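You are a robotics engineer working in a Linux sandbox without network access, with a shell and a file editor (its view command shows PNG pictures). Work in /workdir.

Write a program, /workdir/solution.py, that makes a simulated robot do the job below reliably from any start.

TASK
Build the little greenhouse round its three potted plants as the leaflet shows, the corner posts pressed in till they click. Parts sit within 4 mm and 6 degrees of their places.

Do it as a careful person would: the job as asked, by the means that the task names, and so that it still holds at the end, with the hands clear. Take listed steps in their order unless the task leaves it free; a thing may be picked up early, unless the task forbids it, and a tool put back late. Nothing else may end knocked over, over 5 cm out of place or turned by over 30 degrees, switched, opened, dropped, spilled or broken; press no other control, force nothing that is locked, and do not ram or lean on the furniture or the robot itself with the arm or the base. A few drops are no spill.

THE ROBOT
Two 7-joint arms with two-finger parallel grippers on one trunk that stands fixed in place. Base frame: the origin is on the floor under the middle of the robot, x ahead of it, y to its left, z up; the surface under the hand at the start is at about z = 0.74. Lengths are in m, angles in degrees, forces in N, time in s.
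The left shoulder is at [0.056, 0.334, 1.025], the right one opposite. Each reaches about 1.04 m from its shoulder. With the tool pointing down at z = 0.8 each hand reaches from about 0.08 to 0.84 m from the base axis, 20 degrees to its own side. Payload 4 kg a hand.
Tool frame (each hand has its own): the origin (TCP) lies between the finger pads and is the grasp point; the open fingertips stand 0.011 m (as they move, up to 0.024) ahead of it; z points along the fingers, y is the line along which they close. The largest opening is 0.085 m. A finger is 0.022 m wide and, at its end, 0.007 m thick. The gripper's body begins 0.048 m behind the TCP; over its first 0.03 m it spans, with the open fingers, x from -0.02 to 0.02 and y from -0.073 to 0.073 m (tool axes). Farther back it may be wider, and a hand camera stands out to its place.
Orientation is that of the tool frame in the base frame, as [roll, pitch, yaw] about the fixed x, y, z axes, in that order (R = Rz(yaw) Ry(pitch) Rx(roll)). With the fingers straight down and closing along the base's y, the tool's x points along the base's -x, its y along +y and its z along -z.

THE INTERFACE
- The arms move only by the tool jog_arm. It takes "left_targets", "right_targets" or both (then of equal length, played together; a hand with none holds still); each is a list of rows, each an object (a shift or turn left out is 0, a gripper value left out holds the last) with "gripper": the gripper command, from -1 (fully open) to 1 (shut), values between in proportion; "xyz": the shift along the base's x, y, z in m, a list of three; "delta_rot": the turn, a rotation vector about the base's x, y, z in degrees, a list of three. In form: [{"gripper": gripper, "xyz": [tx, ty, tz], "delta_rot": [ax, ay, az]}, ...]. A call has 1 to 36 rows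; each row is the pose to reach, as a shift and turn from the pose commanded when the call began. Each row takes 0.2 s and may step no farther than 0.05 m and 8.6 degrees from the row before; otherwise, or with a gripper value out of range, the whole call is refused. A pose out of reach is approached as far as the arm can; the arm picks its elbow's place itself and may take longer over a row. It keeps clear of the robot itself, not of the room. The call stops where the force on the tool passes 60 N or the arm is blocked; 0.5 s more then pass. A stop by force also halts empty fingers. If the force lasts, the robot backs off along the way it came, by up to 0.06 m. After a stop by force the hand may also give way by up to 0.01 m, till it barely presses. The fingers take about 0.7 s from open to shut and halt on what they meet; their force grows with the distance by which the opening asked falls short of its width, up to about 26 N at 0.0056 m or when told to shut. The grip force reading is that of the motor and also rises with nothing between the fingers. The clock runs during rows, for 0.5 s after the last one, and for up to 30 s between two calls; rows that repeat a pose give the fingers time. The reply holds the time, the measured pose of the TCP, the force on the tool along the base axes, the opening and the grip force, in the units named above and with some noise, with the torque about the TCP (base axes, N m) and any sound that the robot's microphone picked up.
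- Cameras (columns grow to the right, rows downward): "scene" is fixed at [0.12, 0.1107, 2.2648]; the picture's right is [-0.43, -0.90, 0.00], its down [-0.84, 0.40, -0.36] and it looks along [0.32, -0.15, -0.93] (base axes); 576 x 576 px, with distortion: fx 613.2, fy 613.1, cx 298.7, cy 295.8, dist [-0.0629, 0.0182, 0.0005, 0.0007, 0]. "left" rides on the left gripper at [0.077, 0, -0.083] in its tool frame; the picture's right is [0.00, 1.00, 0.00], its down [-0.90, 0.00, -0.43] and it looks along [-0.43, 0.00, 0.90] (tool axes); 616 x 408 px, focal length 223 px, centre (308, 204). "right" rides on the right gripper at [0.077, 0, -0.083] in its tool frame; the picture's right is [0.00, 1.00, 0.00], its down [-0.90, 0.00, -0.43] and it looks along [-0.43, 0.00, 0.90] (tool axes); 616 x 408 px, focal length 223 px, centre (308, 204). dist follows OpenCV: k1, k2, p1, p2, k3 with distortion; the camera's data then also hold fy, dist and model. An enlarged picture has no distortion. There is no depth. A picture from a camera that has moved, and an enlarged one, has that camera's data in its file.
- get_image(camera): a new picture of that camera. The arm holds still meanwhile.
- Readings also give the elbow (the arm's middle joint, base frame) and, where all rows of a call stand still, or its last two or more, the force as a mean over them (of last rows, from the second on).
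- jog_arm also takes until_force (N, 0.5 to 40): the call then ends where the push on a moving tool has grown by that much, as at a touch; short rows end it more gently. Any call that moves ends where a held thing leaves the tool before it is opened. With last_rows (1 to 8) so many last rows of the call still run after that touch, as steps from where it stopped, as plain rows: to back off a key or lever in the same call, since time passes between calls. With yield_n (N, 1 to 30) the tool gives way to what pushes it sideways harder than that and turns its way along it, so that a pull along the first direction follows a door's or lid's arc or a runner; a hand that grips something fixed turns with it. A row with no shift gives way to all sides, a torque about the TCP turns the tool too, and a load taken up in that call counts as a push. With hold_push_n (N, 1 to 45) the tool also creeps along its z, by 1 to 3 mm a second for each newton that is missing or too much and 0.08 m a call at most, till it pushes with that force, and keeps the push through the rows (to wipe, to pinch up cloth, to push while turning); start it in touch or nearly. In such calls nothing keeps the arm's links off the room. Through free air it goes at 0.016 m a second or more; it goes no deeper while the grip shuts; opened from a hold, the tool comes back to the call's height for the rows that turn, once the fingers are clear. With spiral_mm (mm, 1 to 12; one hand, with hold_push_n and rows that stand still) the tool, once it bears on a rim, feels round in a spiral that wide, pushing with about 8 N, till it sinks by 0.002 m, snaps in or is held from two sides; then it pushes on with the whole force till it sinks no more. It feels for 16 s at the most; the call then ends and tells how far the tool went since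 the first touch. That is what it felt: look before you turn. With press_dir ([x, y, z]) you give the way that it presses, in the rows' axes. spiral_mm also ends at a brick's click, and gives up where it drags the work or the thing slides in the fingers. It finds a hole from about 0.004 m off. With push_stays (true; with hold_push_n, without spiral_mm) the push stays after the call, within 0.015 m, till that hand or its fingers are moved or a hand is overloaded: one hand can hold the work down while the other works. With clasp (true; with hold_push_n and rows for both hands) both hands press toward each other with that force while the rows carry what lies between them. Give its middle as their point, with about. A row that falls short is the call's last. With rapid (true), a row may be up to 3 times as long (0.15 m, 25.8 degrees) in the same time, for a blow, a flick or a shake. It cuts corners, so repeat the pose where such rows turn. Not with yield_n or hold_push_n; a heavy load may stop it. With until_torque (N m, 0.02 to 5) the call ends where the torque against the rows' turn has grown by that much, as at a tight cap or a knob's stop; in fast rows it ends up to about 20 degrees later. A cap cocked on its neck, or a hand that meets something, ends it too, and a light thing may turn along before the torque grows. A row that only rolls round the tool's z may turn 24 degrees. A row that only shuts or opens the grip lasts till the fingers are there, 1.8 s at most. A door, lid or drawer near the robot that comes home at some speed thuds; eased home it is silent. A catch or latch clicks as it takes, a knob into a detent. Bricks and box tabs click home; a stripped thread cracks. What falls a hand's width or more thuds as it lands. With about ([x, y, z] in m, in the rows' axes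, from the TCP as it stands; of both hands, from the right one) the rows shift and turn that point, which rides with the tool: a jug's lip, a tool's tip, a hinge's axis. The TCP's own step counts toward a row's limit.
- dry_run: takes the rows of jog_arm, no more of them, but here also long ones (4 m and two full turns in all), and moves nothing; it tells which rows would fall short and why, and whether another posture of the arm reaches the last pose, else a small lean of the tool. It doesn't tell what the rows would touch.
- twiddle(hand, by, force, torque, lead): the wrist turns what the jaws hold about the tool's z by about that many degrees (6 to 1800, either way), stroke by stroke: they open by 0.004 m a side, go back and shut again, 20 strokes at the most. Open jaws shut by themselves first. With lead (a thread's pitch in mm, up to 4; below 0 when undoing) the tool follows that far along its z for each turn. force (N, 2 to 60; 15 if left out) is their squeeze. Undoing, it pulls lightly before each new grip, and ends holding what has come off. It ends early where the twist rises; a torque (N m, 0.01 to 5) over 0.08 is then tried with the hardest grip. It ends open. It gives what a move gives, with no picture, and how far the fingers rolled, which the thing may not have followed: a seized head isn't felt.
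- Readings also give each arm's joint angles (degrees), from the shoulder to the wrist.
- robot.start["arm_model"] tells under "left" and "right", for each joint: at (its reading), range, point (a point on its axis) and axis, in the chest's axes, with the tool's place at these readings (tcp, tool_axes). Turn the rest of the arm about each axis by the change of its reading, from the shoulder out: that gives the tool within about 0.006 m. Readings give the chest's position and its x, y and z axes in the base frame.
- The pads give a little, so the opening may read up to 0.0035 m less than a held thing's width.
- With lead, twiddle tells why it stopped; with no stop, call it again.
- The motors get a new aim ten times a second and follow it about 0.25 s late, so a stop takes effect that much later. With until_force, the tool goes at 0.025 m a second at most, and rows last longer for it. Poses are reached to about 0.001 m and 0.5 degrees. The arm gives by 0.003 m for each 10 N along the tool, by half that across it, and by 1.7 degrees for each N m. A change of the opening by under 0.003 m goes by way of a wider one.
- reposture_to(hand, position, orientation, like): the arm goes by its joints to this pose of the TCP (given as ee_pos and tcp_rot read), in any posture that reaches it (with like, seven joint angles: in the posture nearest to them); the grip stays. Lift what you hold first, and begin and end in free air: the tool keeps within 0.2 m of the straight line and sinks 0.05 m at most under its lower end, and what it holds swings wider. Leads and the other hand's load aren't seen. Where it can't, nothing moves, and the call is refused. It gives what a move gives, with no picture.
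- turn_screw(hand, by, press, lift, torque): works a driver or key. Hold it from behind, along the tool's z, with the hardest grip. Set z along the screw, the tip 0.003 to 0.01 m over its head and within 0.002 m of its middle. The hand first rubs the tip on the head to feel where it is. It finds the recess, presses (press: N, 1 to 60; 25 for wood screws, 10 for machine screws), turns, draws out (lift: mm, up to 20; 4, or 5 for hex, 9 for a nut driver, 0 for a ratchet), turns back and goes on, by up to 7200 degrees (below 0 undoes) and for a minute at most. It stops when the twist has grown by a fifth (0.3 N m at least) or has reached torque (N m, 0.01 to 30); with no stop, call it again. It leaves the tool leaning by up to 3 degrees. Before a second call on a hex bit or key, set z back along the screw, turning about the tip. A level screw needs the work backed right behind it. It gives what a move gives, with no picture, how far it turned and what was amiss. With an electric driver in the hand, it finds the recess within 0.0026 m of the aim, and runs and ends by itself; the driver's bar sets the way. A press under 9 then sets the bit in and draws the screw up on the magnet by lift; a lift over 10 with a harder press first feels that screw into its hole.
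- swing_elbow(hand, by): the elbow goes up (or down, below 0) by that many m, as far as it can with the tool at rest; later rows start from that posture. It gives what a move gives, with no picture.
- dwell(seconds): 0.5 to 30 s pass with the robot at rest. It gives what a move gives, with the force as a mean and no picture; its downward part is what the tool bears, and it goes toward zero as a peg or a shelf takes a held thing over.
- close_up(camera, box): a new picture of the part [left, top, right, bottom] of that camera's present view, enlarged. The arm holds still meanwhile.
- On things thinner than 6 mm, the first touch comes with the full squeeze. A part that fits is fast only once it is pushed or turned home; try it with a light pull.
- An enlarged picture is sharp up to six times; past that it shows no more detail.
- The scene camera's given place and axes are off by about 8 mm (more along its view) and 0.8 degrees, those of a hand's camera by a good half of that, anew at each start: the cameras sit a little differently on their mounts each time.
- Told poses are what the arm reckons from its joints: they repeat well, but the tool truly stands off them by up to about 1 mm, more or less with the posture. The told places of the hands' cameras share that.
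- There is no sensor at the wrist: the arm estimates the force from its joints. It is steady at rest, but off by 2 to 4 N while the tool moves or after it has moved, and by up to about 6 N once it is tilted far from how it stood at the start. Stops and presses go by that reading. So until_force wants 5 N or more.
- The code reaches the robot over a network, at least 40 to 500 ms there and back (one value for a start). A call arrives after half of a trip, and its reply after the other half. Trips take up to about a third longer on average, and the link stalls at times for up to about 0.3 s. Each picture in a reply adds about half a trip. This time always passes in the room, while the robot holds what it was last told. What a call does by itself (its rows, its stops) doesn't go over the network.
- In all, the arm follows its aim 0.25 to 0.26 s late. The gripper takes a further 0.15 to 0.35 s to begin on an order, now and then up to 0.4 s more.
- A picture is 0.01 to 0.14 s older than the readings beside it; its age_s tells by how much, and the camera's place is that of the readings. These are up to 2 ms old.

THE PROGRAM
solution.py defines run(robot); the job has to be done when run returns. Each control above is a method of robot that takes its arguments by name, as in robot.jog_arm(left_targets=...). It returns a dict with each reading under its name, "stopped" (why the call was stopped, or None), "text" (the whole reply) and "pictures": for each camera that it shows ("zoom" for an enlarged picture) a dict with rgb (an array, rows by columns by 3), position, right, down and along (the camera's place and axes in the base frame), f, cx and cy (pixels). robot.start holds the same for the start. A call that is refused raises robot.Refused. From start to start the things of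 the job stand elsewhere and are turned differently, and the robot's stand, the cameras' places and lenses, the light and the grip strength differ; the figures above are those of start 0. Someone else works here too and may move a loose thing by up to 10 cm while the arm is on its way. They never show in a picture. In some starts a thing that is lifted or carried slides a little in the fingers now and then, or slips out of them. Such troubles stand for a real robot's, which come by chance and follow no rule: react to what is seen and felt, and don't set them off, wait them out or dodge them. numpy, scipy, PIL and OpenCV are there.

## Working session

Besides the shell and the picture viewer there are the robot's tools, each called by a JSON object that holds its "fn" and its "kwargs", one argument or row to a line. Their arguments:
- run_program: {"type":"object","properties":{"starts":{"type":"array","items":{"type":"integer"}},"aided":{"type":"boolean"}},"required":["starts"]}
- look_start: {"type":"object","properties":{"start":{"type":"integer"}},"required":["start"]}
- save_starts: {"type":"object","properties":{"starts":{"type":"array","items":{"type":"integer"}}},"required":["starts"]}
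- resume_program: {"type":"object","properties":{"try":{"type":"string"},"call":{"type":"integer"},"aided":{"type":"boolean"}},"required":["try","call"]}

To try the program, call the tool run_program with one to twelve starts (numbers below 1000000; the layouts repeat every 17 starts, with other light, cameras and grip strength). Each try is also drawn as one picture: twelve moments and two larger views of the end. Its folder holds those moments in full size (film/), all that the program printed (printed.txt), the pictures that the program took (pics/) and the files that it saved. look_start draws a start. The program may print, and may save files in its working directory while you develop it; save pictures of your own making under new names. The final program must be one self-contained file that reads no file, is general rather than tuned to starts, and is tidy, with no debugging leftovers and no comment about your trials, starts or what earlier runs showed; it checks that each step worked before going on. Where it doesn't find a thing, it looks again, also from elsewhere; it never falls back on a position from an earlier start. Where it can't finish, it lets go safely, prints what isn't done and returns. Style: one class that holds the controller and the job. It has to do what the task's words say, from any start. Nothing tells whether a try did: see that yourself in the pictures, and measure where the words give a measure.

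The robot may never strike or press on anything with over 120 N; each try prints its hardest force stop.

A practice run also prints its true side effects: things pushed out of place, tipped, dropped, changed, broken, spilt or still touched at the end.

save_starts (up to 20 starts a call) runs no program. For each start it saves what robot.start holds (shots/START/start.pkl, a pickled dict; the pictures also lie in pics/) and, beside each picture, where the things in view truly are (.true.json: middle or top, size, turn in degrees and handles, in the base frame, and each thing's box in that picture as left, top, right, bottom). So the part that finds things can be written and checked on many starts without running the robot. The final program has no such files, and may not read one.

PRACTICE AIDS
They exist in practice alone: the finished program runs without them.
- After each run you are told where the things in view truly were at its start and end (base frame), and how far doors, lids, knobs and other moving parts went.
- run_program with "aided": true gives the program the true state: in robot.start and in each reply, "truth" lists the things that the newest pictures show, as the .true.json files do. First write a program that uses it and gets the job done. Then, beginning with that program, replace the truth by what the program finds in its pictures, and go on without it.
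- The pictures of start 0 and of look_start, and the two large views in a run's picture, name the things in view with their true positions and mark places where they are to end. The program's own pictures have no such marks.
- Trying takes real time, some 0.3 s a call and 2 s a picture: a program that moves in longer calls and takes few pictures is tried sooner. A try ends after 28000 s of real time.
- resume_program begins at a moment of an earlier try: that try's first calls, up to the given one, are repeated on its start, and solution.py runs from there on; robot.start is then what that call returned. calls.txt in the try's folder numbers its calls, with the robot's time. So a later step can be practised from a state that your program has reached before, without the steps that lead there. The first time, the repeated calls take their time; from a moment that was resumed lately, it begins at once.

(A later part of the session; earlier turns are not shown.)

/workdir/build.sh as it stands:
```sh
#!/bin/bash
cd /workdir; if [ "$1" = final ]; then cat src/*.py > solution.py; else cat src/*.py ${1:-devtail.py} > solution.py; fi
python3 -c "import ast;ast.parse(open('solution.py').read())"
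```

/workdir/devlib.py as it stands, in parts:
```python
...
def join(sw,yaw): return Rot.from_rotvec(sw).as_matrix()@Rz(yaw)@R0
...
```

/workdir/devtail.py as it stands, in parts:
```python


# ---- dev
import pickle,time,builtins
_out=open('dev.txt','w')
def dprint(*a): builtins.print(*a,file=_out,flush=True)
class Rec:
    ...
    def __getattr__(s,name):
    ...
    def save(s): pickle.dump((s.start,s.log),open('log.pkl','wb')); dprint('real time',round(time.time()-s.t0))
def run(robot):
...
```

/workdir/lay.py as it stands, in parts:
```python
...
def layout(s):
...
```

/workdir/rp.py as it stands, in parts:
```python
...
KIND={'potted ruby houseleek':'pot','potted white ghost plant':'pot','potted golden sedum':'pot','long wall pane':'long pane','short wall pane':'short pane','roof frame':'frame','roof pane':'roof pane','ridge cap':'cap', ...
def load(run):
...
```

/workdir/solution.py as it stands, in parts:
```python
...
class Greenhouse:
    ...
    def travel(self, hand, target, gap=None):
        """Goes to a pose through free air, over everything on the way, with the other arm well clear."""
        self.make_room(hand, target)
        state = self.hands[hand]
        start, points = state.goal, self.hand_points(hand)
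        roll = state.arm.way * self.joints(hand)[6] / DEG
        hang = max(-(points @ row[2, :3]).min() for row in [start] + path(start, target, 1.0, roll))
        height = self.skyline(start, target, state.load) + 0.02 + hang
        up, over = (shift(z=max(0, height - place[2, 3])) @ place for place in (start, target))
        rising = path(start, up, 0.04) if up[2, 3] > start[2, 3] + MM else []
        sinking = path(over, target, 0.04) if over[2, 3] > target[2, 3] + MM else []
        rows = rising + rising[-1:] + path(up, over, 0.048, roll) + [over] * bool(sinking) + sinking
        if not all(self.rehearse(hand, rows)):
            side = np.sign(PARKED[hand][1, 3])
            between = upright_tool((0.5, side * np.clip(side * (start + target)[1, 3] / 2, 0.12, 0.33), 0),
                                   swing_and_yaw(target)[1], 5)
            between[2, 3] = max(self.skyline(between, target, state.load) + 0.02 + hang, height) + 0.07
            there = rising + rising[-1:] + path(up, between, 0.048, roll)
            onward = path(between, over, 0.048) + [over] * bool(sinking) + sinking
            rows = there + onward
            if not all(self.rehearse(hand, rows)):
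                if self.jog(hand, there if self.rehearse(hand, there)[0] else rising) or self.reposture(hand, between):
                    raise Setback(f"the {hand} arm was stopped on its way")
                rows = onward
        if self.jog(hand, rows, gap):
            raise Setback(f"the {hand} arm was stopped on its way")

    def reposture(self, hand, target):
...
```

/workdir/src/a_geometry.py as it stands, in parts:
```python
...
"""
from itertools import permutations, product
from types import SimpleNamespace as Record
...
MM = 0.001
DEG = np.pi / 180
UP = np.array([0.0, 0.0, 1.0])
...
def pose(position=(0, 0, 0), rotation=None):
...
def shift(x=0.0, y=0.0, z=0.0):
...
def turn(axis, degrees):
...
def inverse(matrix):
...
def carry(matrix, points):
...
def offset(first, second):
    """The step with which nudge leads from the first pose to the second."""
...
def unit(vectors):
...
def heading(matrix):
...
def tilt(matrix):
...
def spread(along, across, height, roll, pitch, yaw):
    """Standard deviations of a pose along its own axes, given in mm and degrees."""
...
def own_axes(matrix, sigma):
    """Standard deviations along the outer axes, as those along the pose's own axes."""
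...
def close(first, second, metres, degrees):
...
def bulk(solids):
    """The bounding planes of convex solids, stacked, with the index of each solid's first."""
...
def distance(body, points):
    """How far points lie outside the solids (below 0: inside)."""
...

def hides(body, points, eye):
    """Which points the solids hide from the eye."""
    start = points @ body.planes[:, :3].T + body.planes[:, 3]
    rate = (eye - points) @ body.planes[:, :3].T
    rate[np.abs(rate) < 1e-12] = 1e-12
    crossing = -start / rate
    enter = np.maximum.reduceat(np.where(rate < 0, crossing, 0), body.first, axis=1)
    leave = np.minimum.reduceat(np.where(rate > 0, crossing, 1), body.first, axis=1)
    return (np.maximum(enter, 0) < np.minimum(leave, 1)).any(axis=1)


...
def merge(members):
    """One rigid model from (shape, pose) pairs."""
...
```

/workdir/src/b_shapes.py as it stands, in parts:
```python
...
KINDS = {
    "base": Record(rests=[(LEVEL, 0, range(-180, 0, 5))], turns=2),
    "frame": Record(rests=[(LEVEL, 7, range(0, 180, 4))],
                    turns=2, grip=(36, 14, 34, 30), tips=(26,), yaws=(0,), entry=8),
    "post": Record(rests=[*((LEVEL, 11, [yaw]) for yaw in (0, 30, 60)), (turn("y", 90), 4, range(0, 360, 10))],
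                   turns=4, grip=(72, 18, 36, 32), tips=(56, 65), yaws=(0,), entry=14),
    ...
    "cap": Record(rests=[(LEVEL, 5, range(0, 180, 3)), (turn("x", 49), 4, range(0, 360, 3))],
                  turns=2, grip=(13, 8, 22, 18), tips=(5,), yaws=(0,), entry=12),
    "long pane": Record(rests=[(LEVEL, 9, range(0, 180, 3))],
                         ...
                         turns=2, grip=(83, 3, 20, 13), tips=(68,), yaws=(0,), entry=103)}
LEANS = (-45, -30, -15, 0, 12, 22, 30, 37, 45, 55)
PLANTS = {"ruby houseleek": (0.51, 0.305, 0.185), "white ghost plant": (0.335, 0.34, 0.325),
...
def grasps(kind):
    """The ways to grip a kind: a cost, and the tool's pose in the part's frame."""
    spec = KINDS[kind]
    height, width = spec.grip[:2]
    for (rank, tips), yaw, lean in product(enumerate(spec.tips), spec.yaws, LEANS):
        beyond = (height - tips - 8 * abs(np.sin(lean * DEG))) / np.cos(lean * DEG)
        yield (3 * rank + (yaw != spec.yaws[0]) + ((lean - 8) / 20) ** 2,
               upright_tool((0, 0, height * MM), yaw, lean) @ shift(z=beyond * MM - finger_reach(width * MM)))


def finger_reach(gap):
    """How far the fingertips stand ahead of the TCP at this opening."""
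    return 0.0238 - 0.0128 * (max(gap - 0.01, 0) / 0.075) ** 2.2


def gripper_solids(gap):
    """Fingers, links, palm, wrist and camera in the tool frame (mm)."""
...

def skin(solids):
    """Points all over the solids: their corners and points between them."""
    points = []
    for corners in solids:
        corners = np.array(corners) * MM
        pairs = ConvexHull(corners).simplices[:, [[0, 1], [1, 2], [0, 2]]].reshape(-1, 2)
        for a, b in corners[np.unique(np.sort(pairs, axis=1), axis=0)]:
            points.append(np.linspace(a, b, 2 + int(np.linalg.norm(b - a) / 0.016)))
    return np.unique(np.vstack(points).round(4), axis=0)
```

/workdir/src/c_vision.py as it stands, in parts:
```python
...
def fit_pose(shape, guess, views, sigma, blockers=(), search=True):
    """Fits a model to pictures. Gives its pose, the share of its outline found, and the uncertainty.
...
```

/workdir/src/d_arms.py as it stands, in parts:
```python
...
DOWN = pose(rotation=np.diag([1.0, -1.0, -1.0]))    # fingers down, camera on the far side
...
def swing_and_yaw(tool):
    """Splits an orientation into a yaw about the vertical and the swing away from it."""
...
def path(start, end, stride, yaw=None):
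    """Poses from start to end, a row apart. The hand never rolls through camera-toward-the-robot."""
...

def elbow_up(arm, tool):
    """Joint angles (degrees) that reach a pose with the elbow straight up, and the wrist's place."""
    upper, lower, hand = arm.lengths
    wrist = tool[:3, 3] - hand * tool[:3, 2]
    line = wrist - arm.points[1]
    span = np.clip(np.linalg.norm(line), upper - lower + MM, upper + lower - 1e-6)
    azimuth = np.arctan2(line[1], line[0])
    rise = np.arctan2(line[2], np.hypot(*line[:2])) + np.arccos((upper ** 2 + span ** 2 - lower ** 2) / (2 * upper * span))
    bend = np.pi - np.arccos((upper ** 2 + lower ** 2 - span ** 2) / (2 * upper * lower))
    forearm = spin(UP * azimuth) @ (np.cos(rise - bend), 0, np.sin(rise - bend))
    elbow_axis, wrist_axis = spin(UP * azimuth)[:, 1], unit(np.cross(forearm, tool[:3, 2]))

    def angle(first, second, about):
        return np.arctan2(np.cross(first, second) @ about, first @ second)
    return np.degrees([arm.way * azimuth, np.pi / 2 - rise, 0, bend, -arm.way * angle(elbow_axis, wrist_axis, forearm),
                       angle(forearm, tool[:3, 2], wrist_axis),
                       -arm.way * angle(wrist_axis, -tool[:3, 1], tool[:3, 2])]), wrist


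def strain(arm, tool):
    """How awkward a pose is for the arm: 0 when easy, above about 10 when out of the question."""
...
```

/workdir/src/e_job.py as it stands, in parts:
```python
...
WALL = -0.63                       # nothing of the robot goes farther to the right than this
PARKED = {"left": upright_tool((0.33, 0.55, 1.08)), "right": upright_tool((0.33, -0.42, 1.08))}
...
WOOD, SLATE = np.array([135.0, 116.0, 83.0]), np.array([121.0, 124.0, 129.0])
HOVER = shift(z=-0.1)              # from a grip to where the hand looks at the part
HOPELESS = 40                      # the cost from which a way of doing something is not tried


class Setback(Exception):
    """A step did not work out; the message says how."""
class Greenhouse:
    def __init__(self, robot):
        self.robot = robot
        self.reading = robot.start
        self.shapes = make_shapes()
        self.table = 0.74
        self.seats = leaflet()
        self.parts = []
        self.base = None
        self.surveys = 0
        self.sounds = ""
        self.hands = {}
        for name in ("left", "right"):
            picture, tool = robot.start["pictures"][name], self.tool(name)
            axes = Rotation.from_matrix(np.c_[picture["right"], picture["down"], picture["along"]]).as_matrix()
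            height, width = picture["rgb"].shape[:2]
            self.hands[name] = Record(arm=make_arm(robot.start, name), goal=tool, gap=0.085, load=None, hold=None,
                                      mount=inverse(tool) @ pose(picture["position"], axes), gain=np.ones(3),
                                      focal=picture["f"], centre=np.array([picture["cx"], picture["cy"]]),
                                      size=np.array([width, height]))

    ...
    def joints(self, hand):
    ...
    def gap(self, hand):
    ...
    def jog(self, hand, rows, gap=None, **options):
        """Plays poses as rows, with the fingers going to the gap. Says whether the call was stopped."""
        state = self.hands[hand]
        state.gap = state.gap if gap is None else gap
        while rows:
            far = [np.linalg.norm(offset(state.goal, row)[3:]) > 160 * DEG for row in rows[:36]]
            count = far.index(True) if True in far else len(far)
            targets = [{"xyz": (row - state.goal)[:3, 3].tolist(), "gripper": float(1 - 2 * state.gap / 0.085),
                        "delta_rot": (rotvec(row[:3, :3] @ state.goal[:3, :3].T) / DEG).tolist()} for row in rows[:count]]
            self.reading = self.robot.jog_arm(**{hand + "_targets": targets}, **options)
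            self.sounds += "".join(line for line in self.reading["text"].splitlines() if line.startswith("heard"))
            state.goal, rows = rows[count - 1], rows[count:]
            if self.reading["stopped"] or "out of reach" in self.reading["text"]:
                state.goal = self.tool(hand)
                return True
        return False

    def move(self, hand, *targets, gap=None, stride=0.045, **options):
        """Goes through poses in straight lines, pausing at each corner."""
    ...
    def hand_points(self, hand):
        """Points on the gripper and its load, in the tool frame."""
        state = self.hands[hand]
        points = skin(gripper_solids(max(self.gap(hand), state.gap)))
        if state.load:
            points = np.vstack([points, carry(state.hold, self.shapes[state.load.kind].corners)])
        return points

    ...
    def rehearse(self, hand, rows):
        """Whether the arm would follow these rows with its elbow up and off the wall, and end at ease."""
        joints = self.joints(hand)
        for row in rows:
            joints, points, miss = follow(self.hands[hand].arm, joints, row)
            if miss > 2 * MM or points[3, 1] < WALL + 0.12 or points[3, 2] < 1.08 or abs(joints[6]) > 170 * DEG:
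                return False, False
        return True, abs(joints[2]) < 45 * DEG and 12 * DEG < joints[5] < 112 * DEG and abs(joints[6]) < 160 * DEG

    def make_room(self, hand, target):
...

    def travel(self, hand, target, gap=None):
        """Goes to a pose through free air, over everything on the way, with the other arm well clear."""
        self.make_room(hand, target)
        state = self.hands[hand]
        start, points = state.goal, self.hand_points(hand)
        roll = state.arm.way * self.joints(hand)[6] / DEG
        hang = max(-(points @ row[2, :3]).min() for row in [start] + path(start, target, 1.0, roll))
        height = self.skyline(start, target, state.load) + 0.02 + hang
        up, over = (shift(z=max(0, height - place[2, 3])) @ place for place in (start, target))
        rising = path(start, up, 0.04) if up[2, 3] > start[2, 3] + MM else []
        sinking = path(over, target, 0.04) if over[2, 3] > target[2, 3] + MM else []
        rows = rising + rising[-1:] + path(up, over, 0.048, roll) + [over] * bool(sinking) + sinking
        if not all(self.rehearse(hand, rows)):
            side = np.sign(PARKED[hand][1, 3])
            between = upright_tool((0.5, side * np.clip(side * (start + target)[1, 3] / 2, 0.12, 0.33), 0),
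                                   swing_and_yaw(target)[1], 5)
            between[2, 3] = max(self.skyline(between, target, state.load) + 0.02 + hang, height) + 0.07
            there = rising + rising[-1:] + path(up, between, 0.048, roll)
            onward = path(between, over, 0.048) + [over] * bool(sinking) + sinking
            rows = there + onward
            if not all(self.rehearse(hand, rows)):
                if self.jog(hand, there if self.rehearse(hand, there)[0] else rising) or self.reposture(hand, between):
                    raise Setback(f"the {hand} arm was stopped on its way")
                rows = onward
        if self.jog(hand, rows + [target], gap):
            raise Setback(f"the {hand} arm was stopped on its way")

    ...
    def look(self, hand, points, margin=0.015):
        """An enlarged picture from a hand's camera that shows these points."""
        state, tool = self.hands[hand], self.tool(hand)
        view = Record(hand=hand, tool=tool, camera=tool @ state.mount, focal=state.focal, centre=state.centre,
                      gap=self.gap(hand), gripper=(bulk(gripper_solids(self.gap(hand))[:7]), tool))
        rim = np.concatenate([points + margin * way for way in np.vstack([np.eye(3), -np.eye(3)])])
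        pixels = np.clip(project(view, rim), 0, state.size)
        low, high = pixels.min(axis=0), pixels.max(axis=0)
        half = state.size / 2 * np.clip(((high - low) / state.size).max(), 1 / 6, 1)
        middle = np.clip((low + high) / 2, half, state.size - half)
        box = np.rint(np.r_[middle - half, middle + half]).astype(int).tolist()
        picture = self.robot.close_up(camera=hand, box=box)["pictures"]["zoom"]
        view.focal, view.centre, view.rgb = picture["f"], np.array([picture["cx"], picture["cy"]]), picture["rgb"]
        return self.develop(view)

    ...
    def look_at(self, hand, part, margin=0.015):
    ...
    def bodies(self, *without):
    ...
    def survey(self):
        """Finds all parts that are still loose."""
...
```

```bash
cd /workdir && python3 - <<'E'
f='src/e_job.py'; s=open(f).read()
s=s.replace('''        state, tool = self.hands[hand], self.tool(hand)
        view = Record(''','''        state = self.hands[hand]
        self.jog(hand, [state.goal])    # lets the arm settle
        tool = self.tool(hand)
        view = Record(''')
s=s.replace("if self.jog(hand, rows + [target], gap):","if self.jog(hand, rows, gap):")
s=s.replace('''        return True, abs(joints[2]) < 45 * DEG and 12 * DEG < joints[5] < 112 * DEG and abs(joints[6]) < 160 * DEG
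''','''        return True, swivel(points) < 40 and 12 * DEG < joints[5] < 112 * DEG and abs(joints[6]) < 160 * DEG
''')
s=s.replace("points = skin(gripper_solids(max(self.gap(hand), state.gap)))","points = gripper_model(round(max(self.gap(hand), state.gap), 3)).skin")
s=s.replace('''    def travel(self, hand, target, gap=None):
        """Goes to a pose through free air, over everything on the way, with the other arm well clear."""
''','''    def travel(self, hand, target, gap=None, then=None):
        """Goes to a pose through free air, over everything on the way, with the other arm well clear.

        The arm arrives in a posture from which it can go on to the pose then.
        """
''')
s=s.replace('''        if not all(self.rehearse(hand, rows)):
            side''','''        later = [] if then is None else path(target, then, 0.04)
        if not all(self.rehearse(hand, rows + later)):
            side''')
s=s.replace('''            if not all(self.rehearse(hand, rows)):
                if self.jog''','''            if not all(self.rehearse(hand, rows + later)):
                if self.jog''')
s=s.replace('''        if self.jog(hand, rows, gap):
            raise Setback(f"the {hand} arm was stopped on its way")
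''','''        if self.jog(hand, rows, gap):
            raise Setback(f"the {hand} arm was stopped on its way")
''')
s=s.replace("HOVER = shift(z=-0.1)              # from a grip to where the hand looks at the part","HOVER = shift(z=-0.1)              # from a grip to where the hand begins its approach\nASIDE = shift(y=0.03)              # from there to where it first looks at the part")
s+='''
    # ------------------------------------------------------------ planning

    def seat_pose(self, seat):
        return next(part.pose for part in self.parts if part.kind == seat.on) @ seat.place

    def crowding(self, tool, gap, part, place):
        """How near the open gripper comes to anything with the part at this place: 0 when well clear."""
        model, lacks = gripper_model(gap), []
        points = carry(tool, model.skin)
        fingers = model.skin[:, 2] > -0.02
        floor = carry(place, self.shapes[part.kind].corners)[:, 2].min()
        lacks += [floor + 2 * MM - points[fingers, 2].min(), self.table + 0.025 - points[~fingers, 2].min(),
                  WALL + 0.01 - points[:, 1].min(),
                  0.2 * ((points @ (1, 0, -0.3)).max() + 0.3 * self.table - self.base.pose[0, 3] - 0.17)]    # the leaflet
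        for other in self.parts:
            shape, there, margin = self.shapes[other.kind], *((place, 1.5 * MM) if other is part else (other.pose, 6 * MM))
            outline = np.vstack([shape.points, shape.corners])
            for back in (0, 0.04):
                between = inverse(there) @ tool @ shift(z=-back)
                lacks.append(margin - min(clearance(shape.body, shape.corners, carry(between, model.skin)),
                                          clearance(model.body, model.skin, carry(inverse(between), outline))))
        return (max(0, *lacks) / (1.2 * MM)) ** 2

    def easiest(self, hand, grasp, gap, part, place, limit):
        """Of the turns that leave a part the same, the one in which it is handled best there; with its cost."""
        count, arm, best = KINDS[part.kind].turns, self.hands[hand].arm, (limit, None)
        options = []
        for twin in (turn("z", 360 * k / count) for k in range(count)):
            tool = place @ twin @ grasp
            cost = max(strain(arm, there) for there in (tool, tool @ HOVER, shift(z=0.13) @ tool))
            options.append((cost + (tilt(tool @ DOWN) / 45) ** 2 + (swing_and_yaw(tool)[1] / 150) ** 2, twin))
        for cost, twin in sorted(options, key=lambda option: option[0]):
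            if cost < best[0]:
                cost += self.crowding(place @ twin @ grasp, gap * MM, part, place @ twin)
                best = min(best, (cost, twin), key=lambda option: option[0])
        return best

    def plan(self, seat):
        """The easiest way to fill a seat: the part, the hand, the grasp and the part's turns here and there."""
        loose = [part for part in self.parts if part.kind == seat.kind and part.plant == seat.plant and not part.placed]
        if not loose:
            raise Setback("it was not found")
        best, (take_gap, leave_gap) = Record(cost=HOPELESS), KINDS[seat.kind].grip[2:]
        for (cost, grasp), hand, part in product(sorted(grasps(seat.kind), key=lambda option: option[0]), self.hands, loose):
            take, from_twin = self.easiest(hand, grasp, take_gap, part, part.pose, best.cost - cost)
            if from_twin is not None:
                leave, twin = self.easiest(hand, grasp, leave_gap, part, self.seat_pose(seat), best.cost - cost - take)
                if twin is not None:
                    best = Record(cost=cost + take + leave, part=part, hand=hand, grasp=grasp, twin=twin,
                                  origin=part.pose @ from_twin)
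        if best.cost >= HOPELESS:
            raise Setback("no hand can take it to its place")
        return best

    # ------------------------------------------------------------ taking and placing

    def measure(self, part, views, sigma, yaws=(0,)):
        """Brings a part's pose up to date from close pictures."""
        fits = [self.fit(part, part.pose @ turn("z", yaw), views, sigma) for yaw in yaws]
        fit = max(fits, key=lambda fit: fit.quality)
        if fit.quality < 0.35:
            raise Setback("it is not where it was expected")
        part.pose = fit.pose

    def take(self, hand, part, grasp):
        """Finds a loose part from close by, grips it and lifts it."""
        state, (_, width, gap, _) = self.hands[hand], KINDS[part.kind].grip
        self.travel(hand, part.pose @ grasp @ HOVER @ ASIDE, gap * MM, then=part.pose @ grasp)
        first = self.look_at(hand, part, 0.025)
        self.measure(part, [first], own_axes(part.pose, spread(4, 4, 3, 1.5, 1.5, 8 if part.kind == "post" else 3)),
                     (0, -30, 30) if part.kind == "post" else (0,))
        self.move(hand, part.pose @ grasp @ HOVER, part.pose @ grasp @ shift(z=-0.065))
        if self.move(hand, part.pose @ grasp, stride=0.005, until_force=8):
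            raise Setback("the fingers met something on their way to it")
        second, sigma = self.look_at(hand, part), spread(1.5, 1.5, 1.5, 1, 1, 2)
        seen_first = part.pose
        self.measure(part, [second], sigma)
        if close(seen_first, part.pose, 2.5 * MM, 5):
            self.measure(part, [first, second], sigma)
        self.move(hand, part.pose @ grasp, stride=0.005)
        self.jog(hand, [state.goal], gap=0)
        state.load, state.hold = part, centred(inverse(self.tool(hand)) @ part.pose, part.kind)
        if not -4.5 < self.gap(hand) / MM - width < 2.5:
            raise Setback("the fingers did not close on it")
        if self.move(hand, shift(z=0.03) @ state.goal, stride=0.006):
            raise Setback("it could not be lifted")

    def aim(self, hand, seat, twin):
        """Looks at the part in the hand and at its seat. Gives the tool's pose that brings them together."""
        state, part = self.hands[hand], self.hands[hand].load
        support, corners = next(other for other in self.parts if other.kind == seat.on), self.shapes[part.kind].corners
        part.pose = state.goal @ state.hold
        view = self.look(hand, np.vstack([carry(part.pose, corners), carry(self.seat_pose(seat), corners)]), 0.03)
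        part.pose = view.tool @ state.hold
        self.measure(part, [view], own_axes(state.hold, spread(2.5, 0.4, 2.5, 0.4, 2, 0.4)))
        state.hold = inverse(view.tool) @ part.pose
        fixed = [support] + [other for other in self.parts if other.placed and other.kind == "post" and seat.on == "base"]
        site = merge([(self.shapes[other.kind], inverse(support.pose) @ other.pose) for other in fixed])
        fit = fit_pose(site, support.pose, [view], spread(1, 1, 0.7, 0.15, 0.15, 0.3), self.bodies(*fixed))
        if fit.quality < 0.3:
            raise Setback(f"the {seat.on} is not where it was")
        return fit.pose @ seat.place @ twin @ inverse(state.hold)

    def press(self, hand, home, kind):
        """Lowers the part in the hand into its seat. Says whether it went home."""
        self.sounds = ""
        for force in (8, 16, 26) if kind == "post" else (8, 13):
            self.move(hand, shift(z=-(force + 2) * MM) @ home, stride=0.0025, until_force=force)
            short = (self.tool(hand) - home)[2, 3] / MM
            done = "snap" in self.sounds if kind == "post" else short < 2
            if done or short > KINDS[kind].entry - 5:
                break
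        self.move(hand, shift(z=(self.tool(hand) - self.hands[hand].goal)[2, 3]) @ self.hands[hand].goal)
        return done

    def put(self, hand, seat, twin):
        """Carries the part in the hand to its seat and sets it in."""
        state, above = self.hands[hand], shift(z=(KINDS[seat.kind].entry + 10) * MM)
        home = self.seat_pose(seat) @ twin @ inverse(state.hold)
        self.travel(hand, above @ home, then=home)
        for _ in range(4):
            for _ in range(3):
                home, before = self.aim(hand, seat, twin), state.goal
                self.move(hand, above @ home)
                if close(before, state.goal, 1.5 * MM, 1):
                    break
            if self.press(hand, home, seat.kind):
                return
            self.move(hand, above @ home, stride=0.01)
        raise Setback("it did not go into its seat")

    def release(self, hand):
        """Opens the fingers and takes them up and away."""
        state, part = self.hands[hand], self.hands[hand].load
        self.jog(hand, [state.goal] * 2, gap=KINDS[part.kind].grip[3] * MM)
        part.pose, state.load = self.tool(hand) @ state.hold, None
        self.move(hand, shift(z=0.06) @ state.goal, stride=0.012)

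    def inspect(self, hand, part, place):
        """Checks that a part which has been let go sits in its place."""
        self.move(hand, self.hands[hand].goal @ shift(z=-0.03) @ ASIDE)
        part.pose = place
        self.measure(part, [self.look_at(hand, part)], spread(2, 2, 2, 2, 2, 2))
        middle = self.shapes[part.kind].corners.mean(axis=0)
        if not close(place @ pose(middle), part.pose @ pose(middle), 3.5 * MM, 4):
            raise Setback("it does not sit right")

    # ------------------------------------------------------------ the job

    def fill(self, seat):
        plan = self.plan(seat)
        part = plan.part
        part.pose = plan.origin
        self.take(plan.hand, part, plan.grasp)
        self.put(plan.hand, seat, plan.twin)
        self.release(plan.hand)
        self.inspect(plan.hand, part, self.seat_pose(seat) @ plan.twin)
        part.pose, part.placed, seat.part = self.seat_pose(seat) @ plan.twin, True, part
'''
open(f,'w').write(s)

f='src/d_arms.py'; s=open(f).read()
s=s.replace('''def elbow_up(arm, tool):''','''def swivel(points):
    """By how many degrees the elbow has swung round from straight up, given the joints' places."""
    line = unit(points[5] - points[1])
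    return np.degrees(np.arccos(np.clip(unit(np.cross(line, points[3] - points[1])) @ unit(np.cross(line, UP)), -1, 1)))


def elbow_up(arm, tool):''')
open(f,'w').write(s)

f='src/a_geometry.py'; s=open(f).read()
s=s.replace("from itertools","from functools import lru_cache\nfrom itertools")
s=s.replace('''def hides(body''','''def clearance(body, extent, points):
    """The least distance of points from the solids, which span the points extent; 0.01 m at the most."""
    near = ((points > extent.min(axis=0) - 0.01) & (points < extent.max(axis=0) + 0.01)).all(axis=1)
    return distance(body, points[near]).min() if near.any() else 0.01


def hides(body''')
open(f,'w').write(s)

f='src/b_shapes.py'; s=open(f).read()
s=s.replace('''def finger_reach''','''def centred(hold, kind):
    """A part's pose in the tool frame once the fingers have drawn it to their middle."""
    return shift(y=-carry(hold, (0, 0, KINDS[kind].grip[0] * MM))[1]) @ hold


def finger_reach''')
a=s.index('def skin(solids)')
s=s[:a]+'''@lru_cache(maxsize=None)
def gripper_model(gap):
    """The gripper's solids, and points all over them."""
    solids, points = gripper_solids(gap), []
    for corners in solids:
        corners = np.array(corners) * MM
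        pairs = ConvexHull(corners).simplices[:, [[0, 1], [1, 2], [0, 2]]].reshape(-1, 2)
        for a, b in corners[np.unique(np.sort(pairs, axis=1), axis=0)]:
            points.append(np.linspace(a, b, 2 + int(np.linalg.norm(b - a) / 0.016)))
    return Record(body=bulk(solids), skin=np.unique(np.vstack(points).round(4), axis=0))

'''
open(f,'w').write(s)
E
cat > t9.py <<'E'
# offline planner test on true layouts
from t3 import *
def world(s):
    start=pickle.load(open(f'shots/{s}/start.pkl','rb')); g=Greenhouse(Record(start=start)); L=layout(s)
    post=np.mean([t['centre'] for t in L if t['name']=='corner post'],0)
    bx=round((post[0]-.108-.575)/.05)*.05+.575; by=round((post[1]-.295+.015)/.05)*.05-.015
    g.base=Record(kind='base',pose=shift(bx,by,.762)@turn('z',-90),placed=True,plant=None); g.parts=[g.base]
    for t in L:
        k=KIND.get(t['name'])
        if k and k!='base':
            c=g.shapes[k].corners; mid=(c.min(0)+c.max(0))/2; R=turn('z',t['yaw'])
            if t['tilt']>30: R=R@(turn('y',80.3) if k=='pot' else turn('x',49))
            g.parts.append(Record(kind=k,pose=pose(t['centre'])@R@pose(-mid),placed=False,plant=t['name'][7:] if k=='pot' else None))
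    f=f'v/parts{s}.pkl'
    if os.path.exists(f):
        for k,T,pl in pickle.load(open(f,'rb')):
            for p in g.parts:
                if p.kind==k and p.plant==pl and tilt(T)>30: p.pose=T
    return g
def one(s):
    g=world(s); out=[]; t=time.time()
    for seat in g.seats:
        try: p=g.plan(seat)
        except Setback as e:
            out.append(f'{seat.name}: FAIL'); p=Record(part=[q for q in g.parts if q.kind==seat.kind and not q.placed and q.plant==seat.plant][0],twin=pose())
        else:
            a,b=p.origin@p.grasp,g.seat_pose(seat)@p.twin@p.grasp
            out.append(f"{seat.kind[:2]}{p.hand[0].upper()}{p.cost:.0f}({tilt(p.grasp@DOWN):.0f})"+(f"[{seat.name} y{swing_and_yaw(a)[1]:.0f}>{swing_and_yaw(b)[1]:.0f}]" if p.cost>12 else ''))
        p.part.pose=g.seat_pose(seat)@p.twin; p.part.placed=True; seat.part=p.part
    return f'{s} {g.base.pose[:2,3]} {time.time()-t:.0f}s '+' '.join(out)
if __name__=='__main__':
    from multiprocessing import Pool
    for r in Pool(2).imap(one,[int(a) for a in sys.argv[1:]] or range(17)): print(r,flush=True)
E
python3 t9.py
```

```text
0 [ 0.675 -0.015] 2s poR0(12) poL0(12) poR0(12) poL6(30) poL0(12) poL1(22) poL1(12) shL2(30) shL1(12) loL7(45) loL3(12) frR3(30) roR0(0) roR5(45) caR4(30)
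1 [ 0.625 -0.015] 2s poR0(12) poR6(45) poR0(0) poL2(30) poL0(12) poL0(12) poL0(12) shL1(22) shL1(0) loL2(22) loL1(0) frR1(12) roL0(0) roL7(45) caL2(22)
2 [ 0.575 -0.015] 2s poL0(0) poL0(0) poR0(0) poL1(22) poL0(0) poL0(0) poL0(0) shL1(12) shL0(0) loL1(12) loL1(0) frR1(0) roR3(30) roR0(0) caR1(0)
3 [0.625 0.085] 2s poR1(22) poL0(0) poL0(0) poL0(12) poL0(12) poL0(12) poL0(12) shL1(12) shL1(0) loL1(12) loL1(0) frR2(22) roL0(0) roL2(30) caL1(12)
4 [ 0.625 -0.015] 2s poL0(12) poR0(0) poR0(0) poL2(30) poL0(12) poL0(12) poL0(12) shL1(22) shL1(0) loL3(22) loL1(0) frR1(12) roL0(0) roL4(37) caR2(12)
5 [0.575 0.085] 2s poL0(12) poL0(12) poL0(0) poL0(12) poL0(0) poL0(0) poL0(0) shL1(0) shL1(0) loL1(0) loL1(0) frR1(12) roL0(0) roL4(30) caL1(0)
6 [0.625 0.085] 2s poL1(12) poL0(0) poL0(0) poL0(12) poL0(12) poL0(12) poL0(12) shL1(12) shL1(0) loL1(12) loL1(0) frR2(22) roR0(0) roL4(30) caL1(12)
7 [ 0.625 -0.015] 2s poR0(12) poR0(0) poR0(0) poL2(30) poL0(12) poL0(12) poL0(12) shL1(22) shL1(0) loL2(22) loL1(0) frR1(12) roL0(0) roL4(37) caR2(12)
8 [ 0.675 -0.015] 2s poR0(12) poL0(12) poR0(12) poL6(37) poL1(22) poL1(22) poL1(22) shL2(30) shL1(12) loL7(45) loL5(22) frR6(22) roR0(0) roR5(45) caR4(30)
9 [ 0.625 -0.015] 2s poL0(0) poR0(0) poR0(0) poL1(22) poL0(12) poL0(12) poL0(12) shL1(22) shL1(0) loL2(22) loL1(0) frR1(12) roR0(0) roL6(37) caL2(22)
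10 [0.625 0.085] 2s poR39(55)[potted ruby houseleek y-88>0] poR1(22) poR0(12) poL0(12) poL0(12) poL0(12) poL0(12) shL1(12) shL1(0) loL1(12) loL1(0) frR2(22) roL0(0) roL2(30) caL23(0)[ridge cap y103>90]
11 [0.575 0.085] 2s poR37(55)[potted ruby houseleek y-97>0] poL0(0) poL0(0) poL0(12) poL0(0) poL0(0) poL0(0) shL1(0) shL1(0) loL1(0) loL1(0) frR1(12) roL0(0) roL1(22) caL1(0)
12 [ 0.675 -0.015] 2s poL0(12) poR0(12) potted golden sedum: FAIL poL6(37) poL1(22) poL1(22) poL1(22) shL2(30) shL1(12) loL7(45) loL5(22) frR3(30) roL0(0) roL6(45) caR4(30)
13 [0.575 0.035] 2s poR0(12) poL0(0) poR0(0) poL0(12) poL0(0) poL0(0) poL0(0) shL1(12) shL1(0) loL1(0) loL1(0) frR1(12) roL0(0) roL2(30) caL1(0)
14 [0.625 0.135] 2s poR1(22) poL0(0) poL0(0) poL0(12) poL0(12) poL0(12) poL0(12) shL1(0) shL1(0) loL1(12) loL1(0) frR4(30) roL0(0) roL2(30) caL1(0)
15 [0.675 0.085] 2s poR1(22) poL0(0) poR0(12) poL1(22) poL0(12) poL0(12) poL1(12) shL1(12) shL1(0) loL4(37) loL3(12) frR4(37) roL0(0) roL4(37) caL2(22)
16 [0.675 0.085] 2s poR1(22) poL0(12) poL0(12) poL1(22) poL1(22) poL1(22) poL1(22) shL1(12) shL1(0) loL5(37) loL6(22) frR11(37) roL0(0) roL4(37) caL3(30)
```

```bash
cd /workdir && python3 - <<'E'
f='src/e_job.py'; s=open(f).read()
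a=s.index('    def plan(self, seat):'); b=s.index('    # ------------------------------------------------------------ taking')
s=s[:a]+'''    def transfer(self, part, start, end, limit):
        """The easiest way, under a limit of cost, to bring a part from one pose to another; else None."""
        best, (take_gap, leave_gap) = None, KINDS[part.kind].grip[2:]
        for (cost, grasp), hand in product(sorted(grasps(part.kind), key=lambda option: option[0]), self.hands):
            take, from_twin = self.easiest(hand, grasp, take_gap, part, start, limit - cost)
            if from_twin is not None:
                leave, twin = self.easiest(hand, grasp, leave_gap, part, end, limit - cost - take)
                if twin is not None:
                    limit = cost + take + leave
                    best = Record(cost=limit, part=part, hand=hand, grasp=grasp, start=start @ from_twin, end=end @ twin)
        return best

    def stages(self, part):
        """Poses on the free table before the base in which a part can be laid down as it lies now."""
        shape = self.shapes[part.kind]
        for side, yaw in product((0, 0.05, -0.05, 0.1, -0.1), range(0, 360, 45)):
            turned = turn("z", yaw) @ pose(rotation=part.pose[:3, :3])
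            corners = carry(turned, shape.corners)
            middle = (corners.min(axis=0) + corners.max(axis=0)) / 2
            place = self.base.pose[:3, 3] + (-0.15, side, 0) - middle
            place[2] = self.table - corners[:, 2].min()
            points = carry(pose(place) @ turned, np.vstack([shape.points, shape.corners]))
            inside = (np.abs(carry(inverse(self.base.pose), points)[:, :2] - (0, -0.15)) < (0.155, 0.07)).all()
            if inside and all(distance(body, carry(inverse(there), points)).min() > 0.015 for body, there in self.bodies(part)):
                yield pose(place) @ turned

    def plan(self, seat):
        """The next transfer toward filling a seat: straight there, or first to where the part is handier."""
        loose = [part for part in self.parts if part.kind == seat.kind and part.plant == seat.plant and not part.placed]
        if not loose:
            raise Setback("it was not found")
        best, limit, site = None, HOPELESS, self.seat_pose(seat)
        for part in loose:
            direct = self.transfer(part, part.pose, site, limit)
            if direct:
                best, limit, direct.final = direct, direct.cost, True
        for part in loose if KINDS[seat.kind].entry < 100 else []:    # wall panes don't stand by themselves
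            for stage in self.stages(part) if limit > DETOUR_COST else []:
                second = self.transfer(part, stage, site, min(limit - DETOUR_COST, DETOUR_COST - 1))
                first = second and self.transfer(part, part.pose, stage, limit - DETOUR_COST - second.cost)
                if first:
                    best, limit, first.final = first, DETOUR_COST + first.cost + second.cost, False
        if not best:
            raise Setback("no hand can take it to its place")
        return best

'''+s[b:]
s=s.replace("HOPELESS = 40                      # the cost from which a way of doing something is not tried","HOPELESS = 40                      # the cost from which a way of doing something is not tried\nDETOUR_COST = 12                   # the cost of laying a part down on its way\nPATIENCE = 5                       # how many setbacks one seat may have")
s=s.replace('''        state.load, state.hold = part, centred(inverse(self.tool(hand)) @ part.pose, part.kind)
''','''        state.load, state.origin = part, part.pose
        state.hold = centred(inverse(self.tool(hand)) @ part.pose, part.kind)
''')
a=s.index('    def aim(self'); b=s.index('    def press(self')
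s=s[:a]+'''    def aim(self, hand, seat, place):
        """Looks at the part in the hand and at its seat. Gives the tool's pose that brings them together."""
        state, part = self.hands[hand], self.hands[hand].load
        support, corners = next(other for other in self.parts if other.kind == seat.on), self.shapes[part.kind].corners
        view = self.look(hand, np.vstack([carry(state.goal @ state.hold, corners), carry(place, corners)]), 0.03)
        part.pose = view.tool @ state.hold
        self.measure(part, [view], own_axes(state.hold, spread(2.5, 0.4, 2.5, 0.4, 2, 0.4)))
        state.hold = inverse(view.tool) @ part.pose
        fixed = [support] + [other for other in self.parts if other.placed and other.kind == "post" and seat.on == "base"]
        site = merge([(self.shapes[other.kind], inverse(support.pose) @ other.pose) for other in fixed])
        fit = fit_pose(site, support.pose, [view], spread(1, 1, 0.7, 0.15, 0.15, 0.3), self.bodies(*fixed))
        if fit.quality > 0.3:
            place = fit.pose @ inverse(support.pose) @ place
        return place @ inverse(state.hold)

'''+s[b:]
s=s.replace('''        self.move(hand, shift(z=(self.tool(hand) - self.hands[hand].goal)[2, 3]) @ self.hands[hand].goal)
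        return done
''','''        self.relieve(hand)
        return done

    def relieve(self, hand):
        """Takes the downward push off the tool."""
        goal = self.hands[hand].goal
        if (self.tool(hand) - goal)[2, 3] > 0.5 * MM:
            self.move(hand, shift(z=(self.tool(hand) - goal)[2, 3]) @ goal)
''')
s=s.replace("def put(self, hand, seat, twin):","def put(self, hand, seat, place):")
s=s.replace("home = self.seat_pose(seat) @ twin @ inverse(state.hold)","home = place @ inverse(state.hold)")
s=s.replace("self.aim(hand, seat, twin), state.goal","self.aim(hand, seat, place), state.goal")
s=s.replace('''    def release(self, hand):''','''    def set_down(self, hand, place):
        """Lowers the part in the hand at a place till it rests, and lets go."""
        there = place @ inverse(self.hands[hand].hold)
        self.travel(hand, shift(z=0.03) @ there, then=there)
        self.move(hand, shift(z=-0.015) @ there, stride=0.0025, until_force=7)
        self.relieve(hand)
        self.release(hand)

    def release(self, hand):''')
a=s.index('    def fill(self, seat):')
s=s[:a]+'''    def advance(self, seat):
        """Makes the next transfer toward filling a seat."""
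        plan = self.plan(seat)
        hand, part = plan.hand, plan.part
        part.pose = plan.start
        self.take(hand, part, plan.grasp)
        if not plan.final:
            return self.set_down(hand, plan.end)
        self.put(hand, seat, plan.end)
        self.release(hand)
        self.inspect(hand, part, plan.end)
        part.pose, part.placed, seat.part = plan.end, True, part

    def holding(self, hand):
        part = self.hands[hand].load
        return part is not None and self.gap(hand) > 0.4 * KINDS[part.kind].grip[1] * MM

    def recover(self):
        """After a setback: puts back what a hand still holds and brings both hands up, empty."""
        for hand, state in self.hands.items():
            if self.holding(hand):
                with suppress(Setback):
                    self.set_down(hand, state.origin)
            if state.load:
                self.release(hand)
            if state.goal[2, 3] < self.table + 0.2:
                self.move(hand, shift(z=0.08) @ state.goal, stride=0.016)

    def build(self):
        """Fills the seats in the leaflet's order, looking over the table anew after each setback."""
        surveyed = False
        for seat in self.seats:
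            setbacks = 0
            while not seat.part and setbacks < PATIENCE:
                try:
                    if not surveyed:
                        self.survey()
                        surveyed = True
                    self.advance(seat)
                except Setback as setback:
                    print(f"{seat.name}: {setback}")
                    setbacks, surveyed = setbacks + 1, False
                    self.recover()
            if not seat.part:
                break
        for hand in self.hands:
            with suppress(Setback):
                self.travel(hand, PARKED[hand])
        undone = [seat.name for seat in self.seats if not seat.part]
        print("Not done: " + ", ".join(undone) if undone else "The greenhouse is built.")


def run(robot):
    Greenhouse(robot).build()
'''
s=s.replace("gap=0.085, load=None, hold=None,","gap=0.085, load=None,")
open(f,'w').write(s)
f='src/a_geometry.py'; s=open(f).read()
s=s.replace("from functools","from contextlib import suppress\nfrom functools")
open(f,'w').write(s)
f='src/b_shapes.py'; s=open(f).read()
s=s.replace("grip=(13, 8, 22, 18), tips=(5,)","grip=(13, 8, 17, 17), tips=(5, 8)")
s=s.replace("LEANS = (-45, -30, -15, 0, 12, 22, 30, 37, 45, 55)","LEANS = (-80, -45, -30, -15, 0, 12, 22, 30, 37, 45, 55, 70, 90)")
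s=s.replace('''        beyond = (height - tips - 8 * abs(np.sin(lean * DEG))) / np.cos(lean * DEG)
        yield (3 * rank + (yaw != spec.yaws[0]) + ((lean - 8) / 20) ** 2,''','''        slant = min(abs(lean), 55) * DEG
        beyond = (height - tips - 8 * np.sin(slant)) / np.cos(slant)
        yield (3 * rank + (yaw != spec.yaws[0]) + min(((lean - 8) / 20) ** 2, 5),''')
open(f,'w').write(s)
E
python3 - <<'E'
s=open('/workdir/t9.py').read()
a=s.index('def one(s)'); b=s.index("if __name__")
s=s[:a]+'''def one(s):
    g=world(s); out=[]; t=time.time()
    for seat in g.seats:
      while not seat.part:
        try: p=g.plan(seat)
        except Setback as e:
            out.append(f'{seat.name}: FAIL'); p=Record(part=[q for q in g.parts if q.kind==seat.kind and not q.placed and q.plant==seat.plant][0],end=g.seat_pose(seat),final=True)
        else:
            a,b=p.start@p.grasp,p.end@p.grasp
            if p.cost>6 or not p.final or tilt(p.start)>20: out.append(f"{seat.name} {p.hand[0].upper()}{p.cost:.0f}({tilt(p.grasp@DOWN):.0f}) y{swing_and_yaw(a)[1]:.0f}>{swing_and_yaw(b)[1]:.0f} t{tilt(a@DOWN):.0f}>{tilt(b@DOWN):.0f}"+('' if p.final else f' STAGE {p.end[:3,3]}')+';')
        p.part.pose=p.end
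        if p.final: p.part.placed=True; seat.part=p.part
    return f'{s} {g.base.pose[:2,3]} {time.time()-t:.0f}s '+' '.join(out)
'''+s[b:]
open('/workdir/t9.py','w').write(s)
E
python3 t9.py 1 10 11 12 16 8
```

```text
1 [ 0.625 -0.015] 3s potted white ghost plant R6(45) y86>90 t35>45; near roof pane L7(45) y-33>-25 t45>26;
10 [0.625 0.085] 3s potted ruby houseleek R9(70) y-88>90 t10>70; ridge cap L11(12) y-72>-90 t49>12;
11 [0.575 0.085] 3s potted ruby houseleek R8(70) y-97>-30 t11>70;
12 [ 0.675 -0.015] 26s potted golden sedum R5(80) y81>-54 t0>0 STAGE [ 0.541 -0.039  0.757]; potted golden sedum R4(15) y-54>-90 t65>15; far wall pane L7(45) y-90>-90 t45>45; near roof pane L6(45) y-30>-25 t45>26;
16 [0.675 0.085] 2s roof frame R11(37) y86>90 t37>37;
8 [ 0.675 -0.015] 3s far wall pane L7(45) y-90>-90 t45>45; roof frame R6(22) y90>90 t22>22;
```

```bash
cd /workdir && python3 - <<'E'
f='src/e_job.py'; s=open(f).read()
s=s.replace('''            options.append((cost + (tilt(tool @ DOWN) / 45) ** 2 + (swing_and_yaw(tool)[1] / 150) ** 2, twin))''',
'''            lean, yaw = tilt(tool @ DOWN), swing_and_yaw(tool)[1]
            options.append((cost + (lean / 45) ** 2 + (lean / 55) ** 6 + (yaw / 150) ** 2, twin))''')
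open(f,'w').write(s)
s=open('devtail.py').read()
a=s.index('def run(robot)')
s=s[:a]+'''_K={'potted ruby houseleek':'pot','potted white ghost plant':'pot','potted golden sedum':'pot','long wall pane':'long pane','short wall pane':'short pane','roof frame':'frame','roof pane':'roof pane','ridge cap':'cap','corner post':'post','slate base':'base'}
np.set_printoptions(precision=1,suppress=True,linewidth=200)
_S=np.array([1000]*3+[57.3]*3)
_fit_pose=fit_pose
_fits=[]
def fit_pose(shape,guess,views,sigma,blockers=(),search=True):
    f=_fit_pose(shape,guess,views,sigma,blockers,search); f.guess=guess; _fits.append(f); del _fits[:-5]; return f
class Dev(Greenhouse):
    def tag(s): return f'#{len(s.robot.log)} t={s.reading["time_s"]:.0f}'
    def look(s,hand,points,margin=.015):
        v=super().look(hand,points,margin); v.call=len(s.robot.log); v.truth=s.robot.log[-1][2].get('truth'); v.track=offset(s.hands[hand].goal,v.tool)*_S; return v
    def err(s,part,view):
        T=view.truth or []
        if isinstance(T,dict): T=[t for x in T.values() for t in x]
        c=s.shapes[part.kind].corners; m=carry(part.pose,(c.min(0)+c.max(0))/2)
        t=min([t for t in T if _K.get(t['name'])==part.kind],key=lambda t:np.linalg.norm(m-t['centre']),default=None)
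        if not t: return ''
        per=360/KINDS[part.kind].turns
        return f"err {(m-t['centre'])*1000} yaw {(heading(part.pose)-t['yaw']+per/2)%per-per/2 if part.kind!='pot' else 0:.1f} tilt {tilt(part.pose):.1f}/{t['tilt']}"
    def measure(s,part,views,sigma,yaws=(0,)):
        before=part.pose; who=sys._getframe(1).f_code.co_name
        s.robot.cases.append(dict(who=who,kind=part.kind,guess=before,sigma=sigma,yaws=yaws,calls=[v.call for v in views],others=[(p.kind,p.pose,p.placed) for p in s.parts if p is not part],mounts={h:(x.mount,x.gain) for h,x in s.hands.items()}))
        try: super().measure(part,views,sigma,yaws)
        finally: dprint(f'  {who} #{views[-1].call} n{len(views)} q {max(f.quality for f in _fits[-len(yaws):]):.2f} step {offset(before,part.pose)*_S} {s.err(part,views[-1])} track {views[-1].track}')
    def aim(s,hand,seat,place):
        h=super().aim(hand,seat,place); f=_fits[-1]; dprint(f'    site q {f.quality:.2f} {offset(f.guess,f.pose)*_S} gap {s.gap(hand)*1000:.1f}'); return h
    def plan(s,seat):
        p=super().plan(seat); dprint(f'{s.tag()} {seat.name}: {p.hand} cost {p.cost:.1f} lean {tilt(p.grasp@DOWN):.0f} yaw {swing_and_yaw(p.start@p.grasp)[1]:.0f}>{swing_and_yaw(p.end@p.grasp)[1]:.0f} from {p.start[:3,3]*1000} {"" if p.final else "STAGE"}'); return p
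    def relieve(s,hand):
        if hasattr(s,'home'): dprint(f'    rest {(s.tool(hand)-s.home)[:3,3]*1000} F {s.reading[hand+"_wrist_force"]} {s.sounds}'); del s.home
        super().relieve(hand)
    def press(s,hand,home,kind): s.home=home; return super().press(hand,home,kind)
    def survey(s):
        super().survey(); dprint(s.tag(),'survey',' '.join(f'{p.kind}{(p.pose[:3,3]*1000).round().astype(int)}' for p in s.parts if not p.placed))
    def recover(s): dprint(s.tag(),'SETBACK',sys.exc_info()[1]); super().recover()
import sys
def run(robot):
    robot=Rec(robot); robot.cases=[]
    try: Dev(robot).build()
    finally: robot.save(); pickle.dump(robot.cases,open('cases.pkl','wb'))
'''
open('devtail.py','w').write(s)
E
./build.sh
```

```text
(no output)
```

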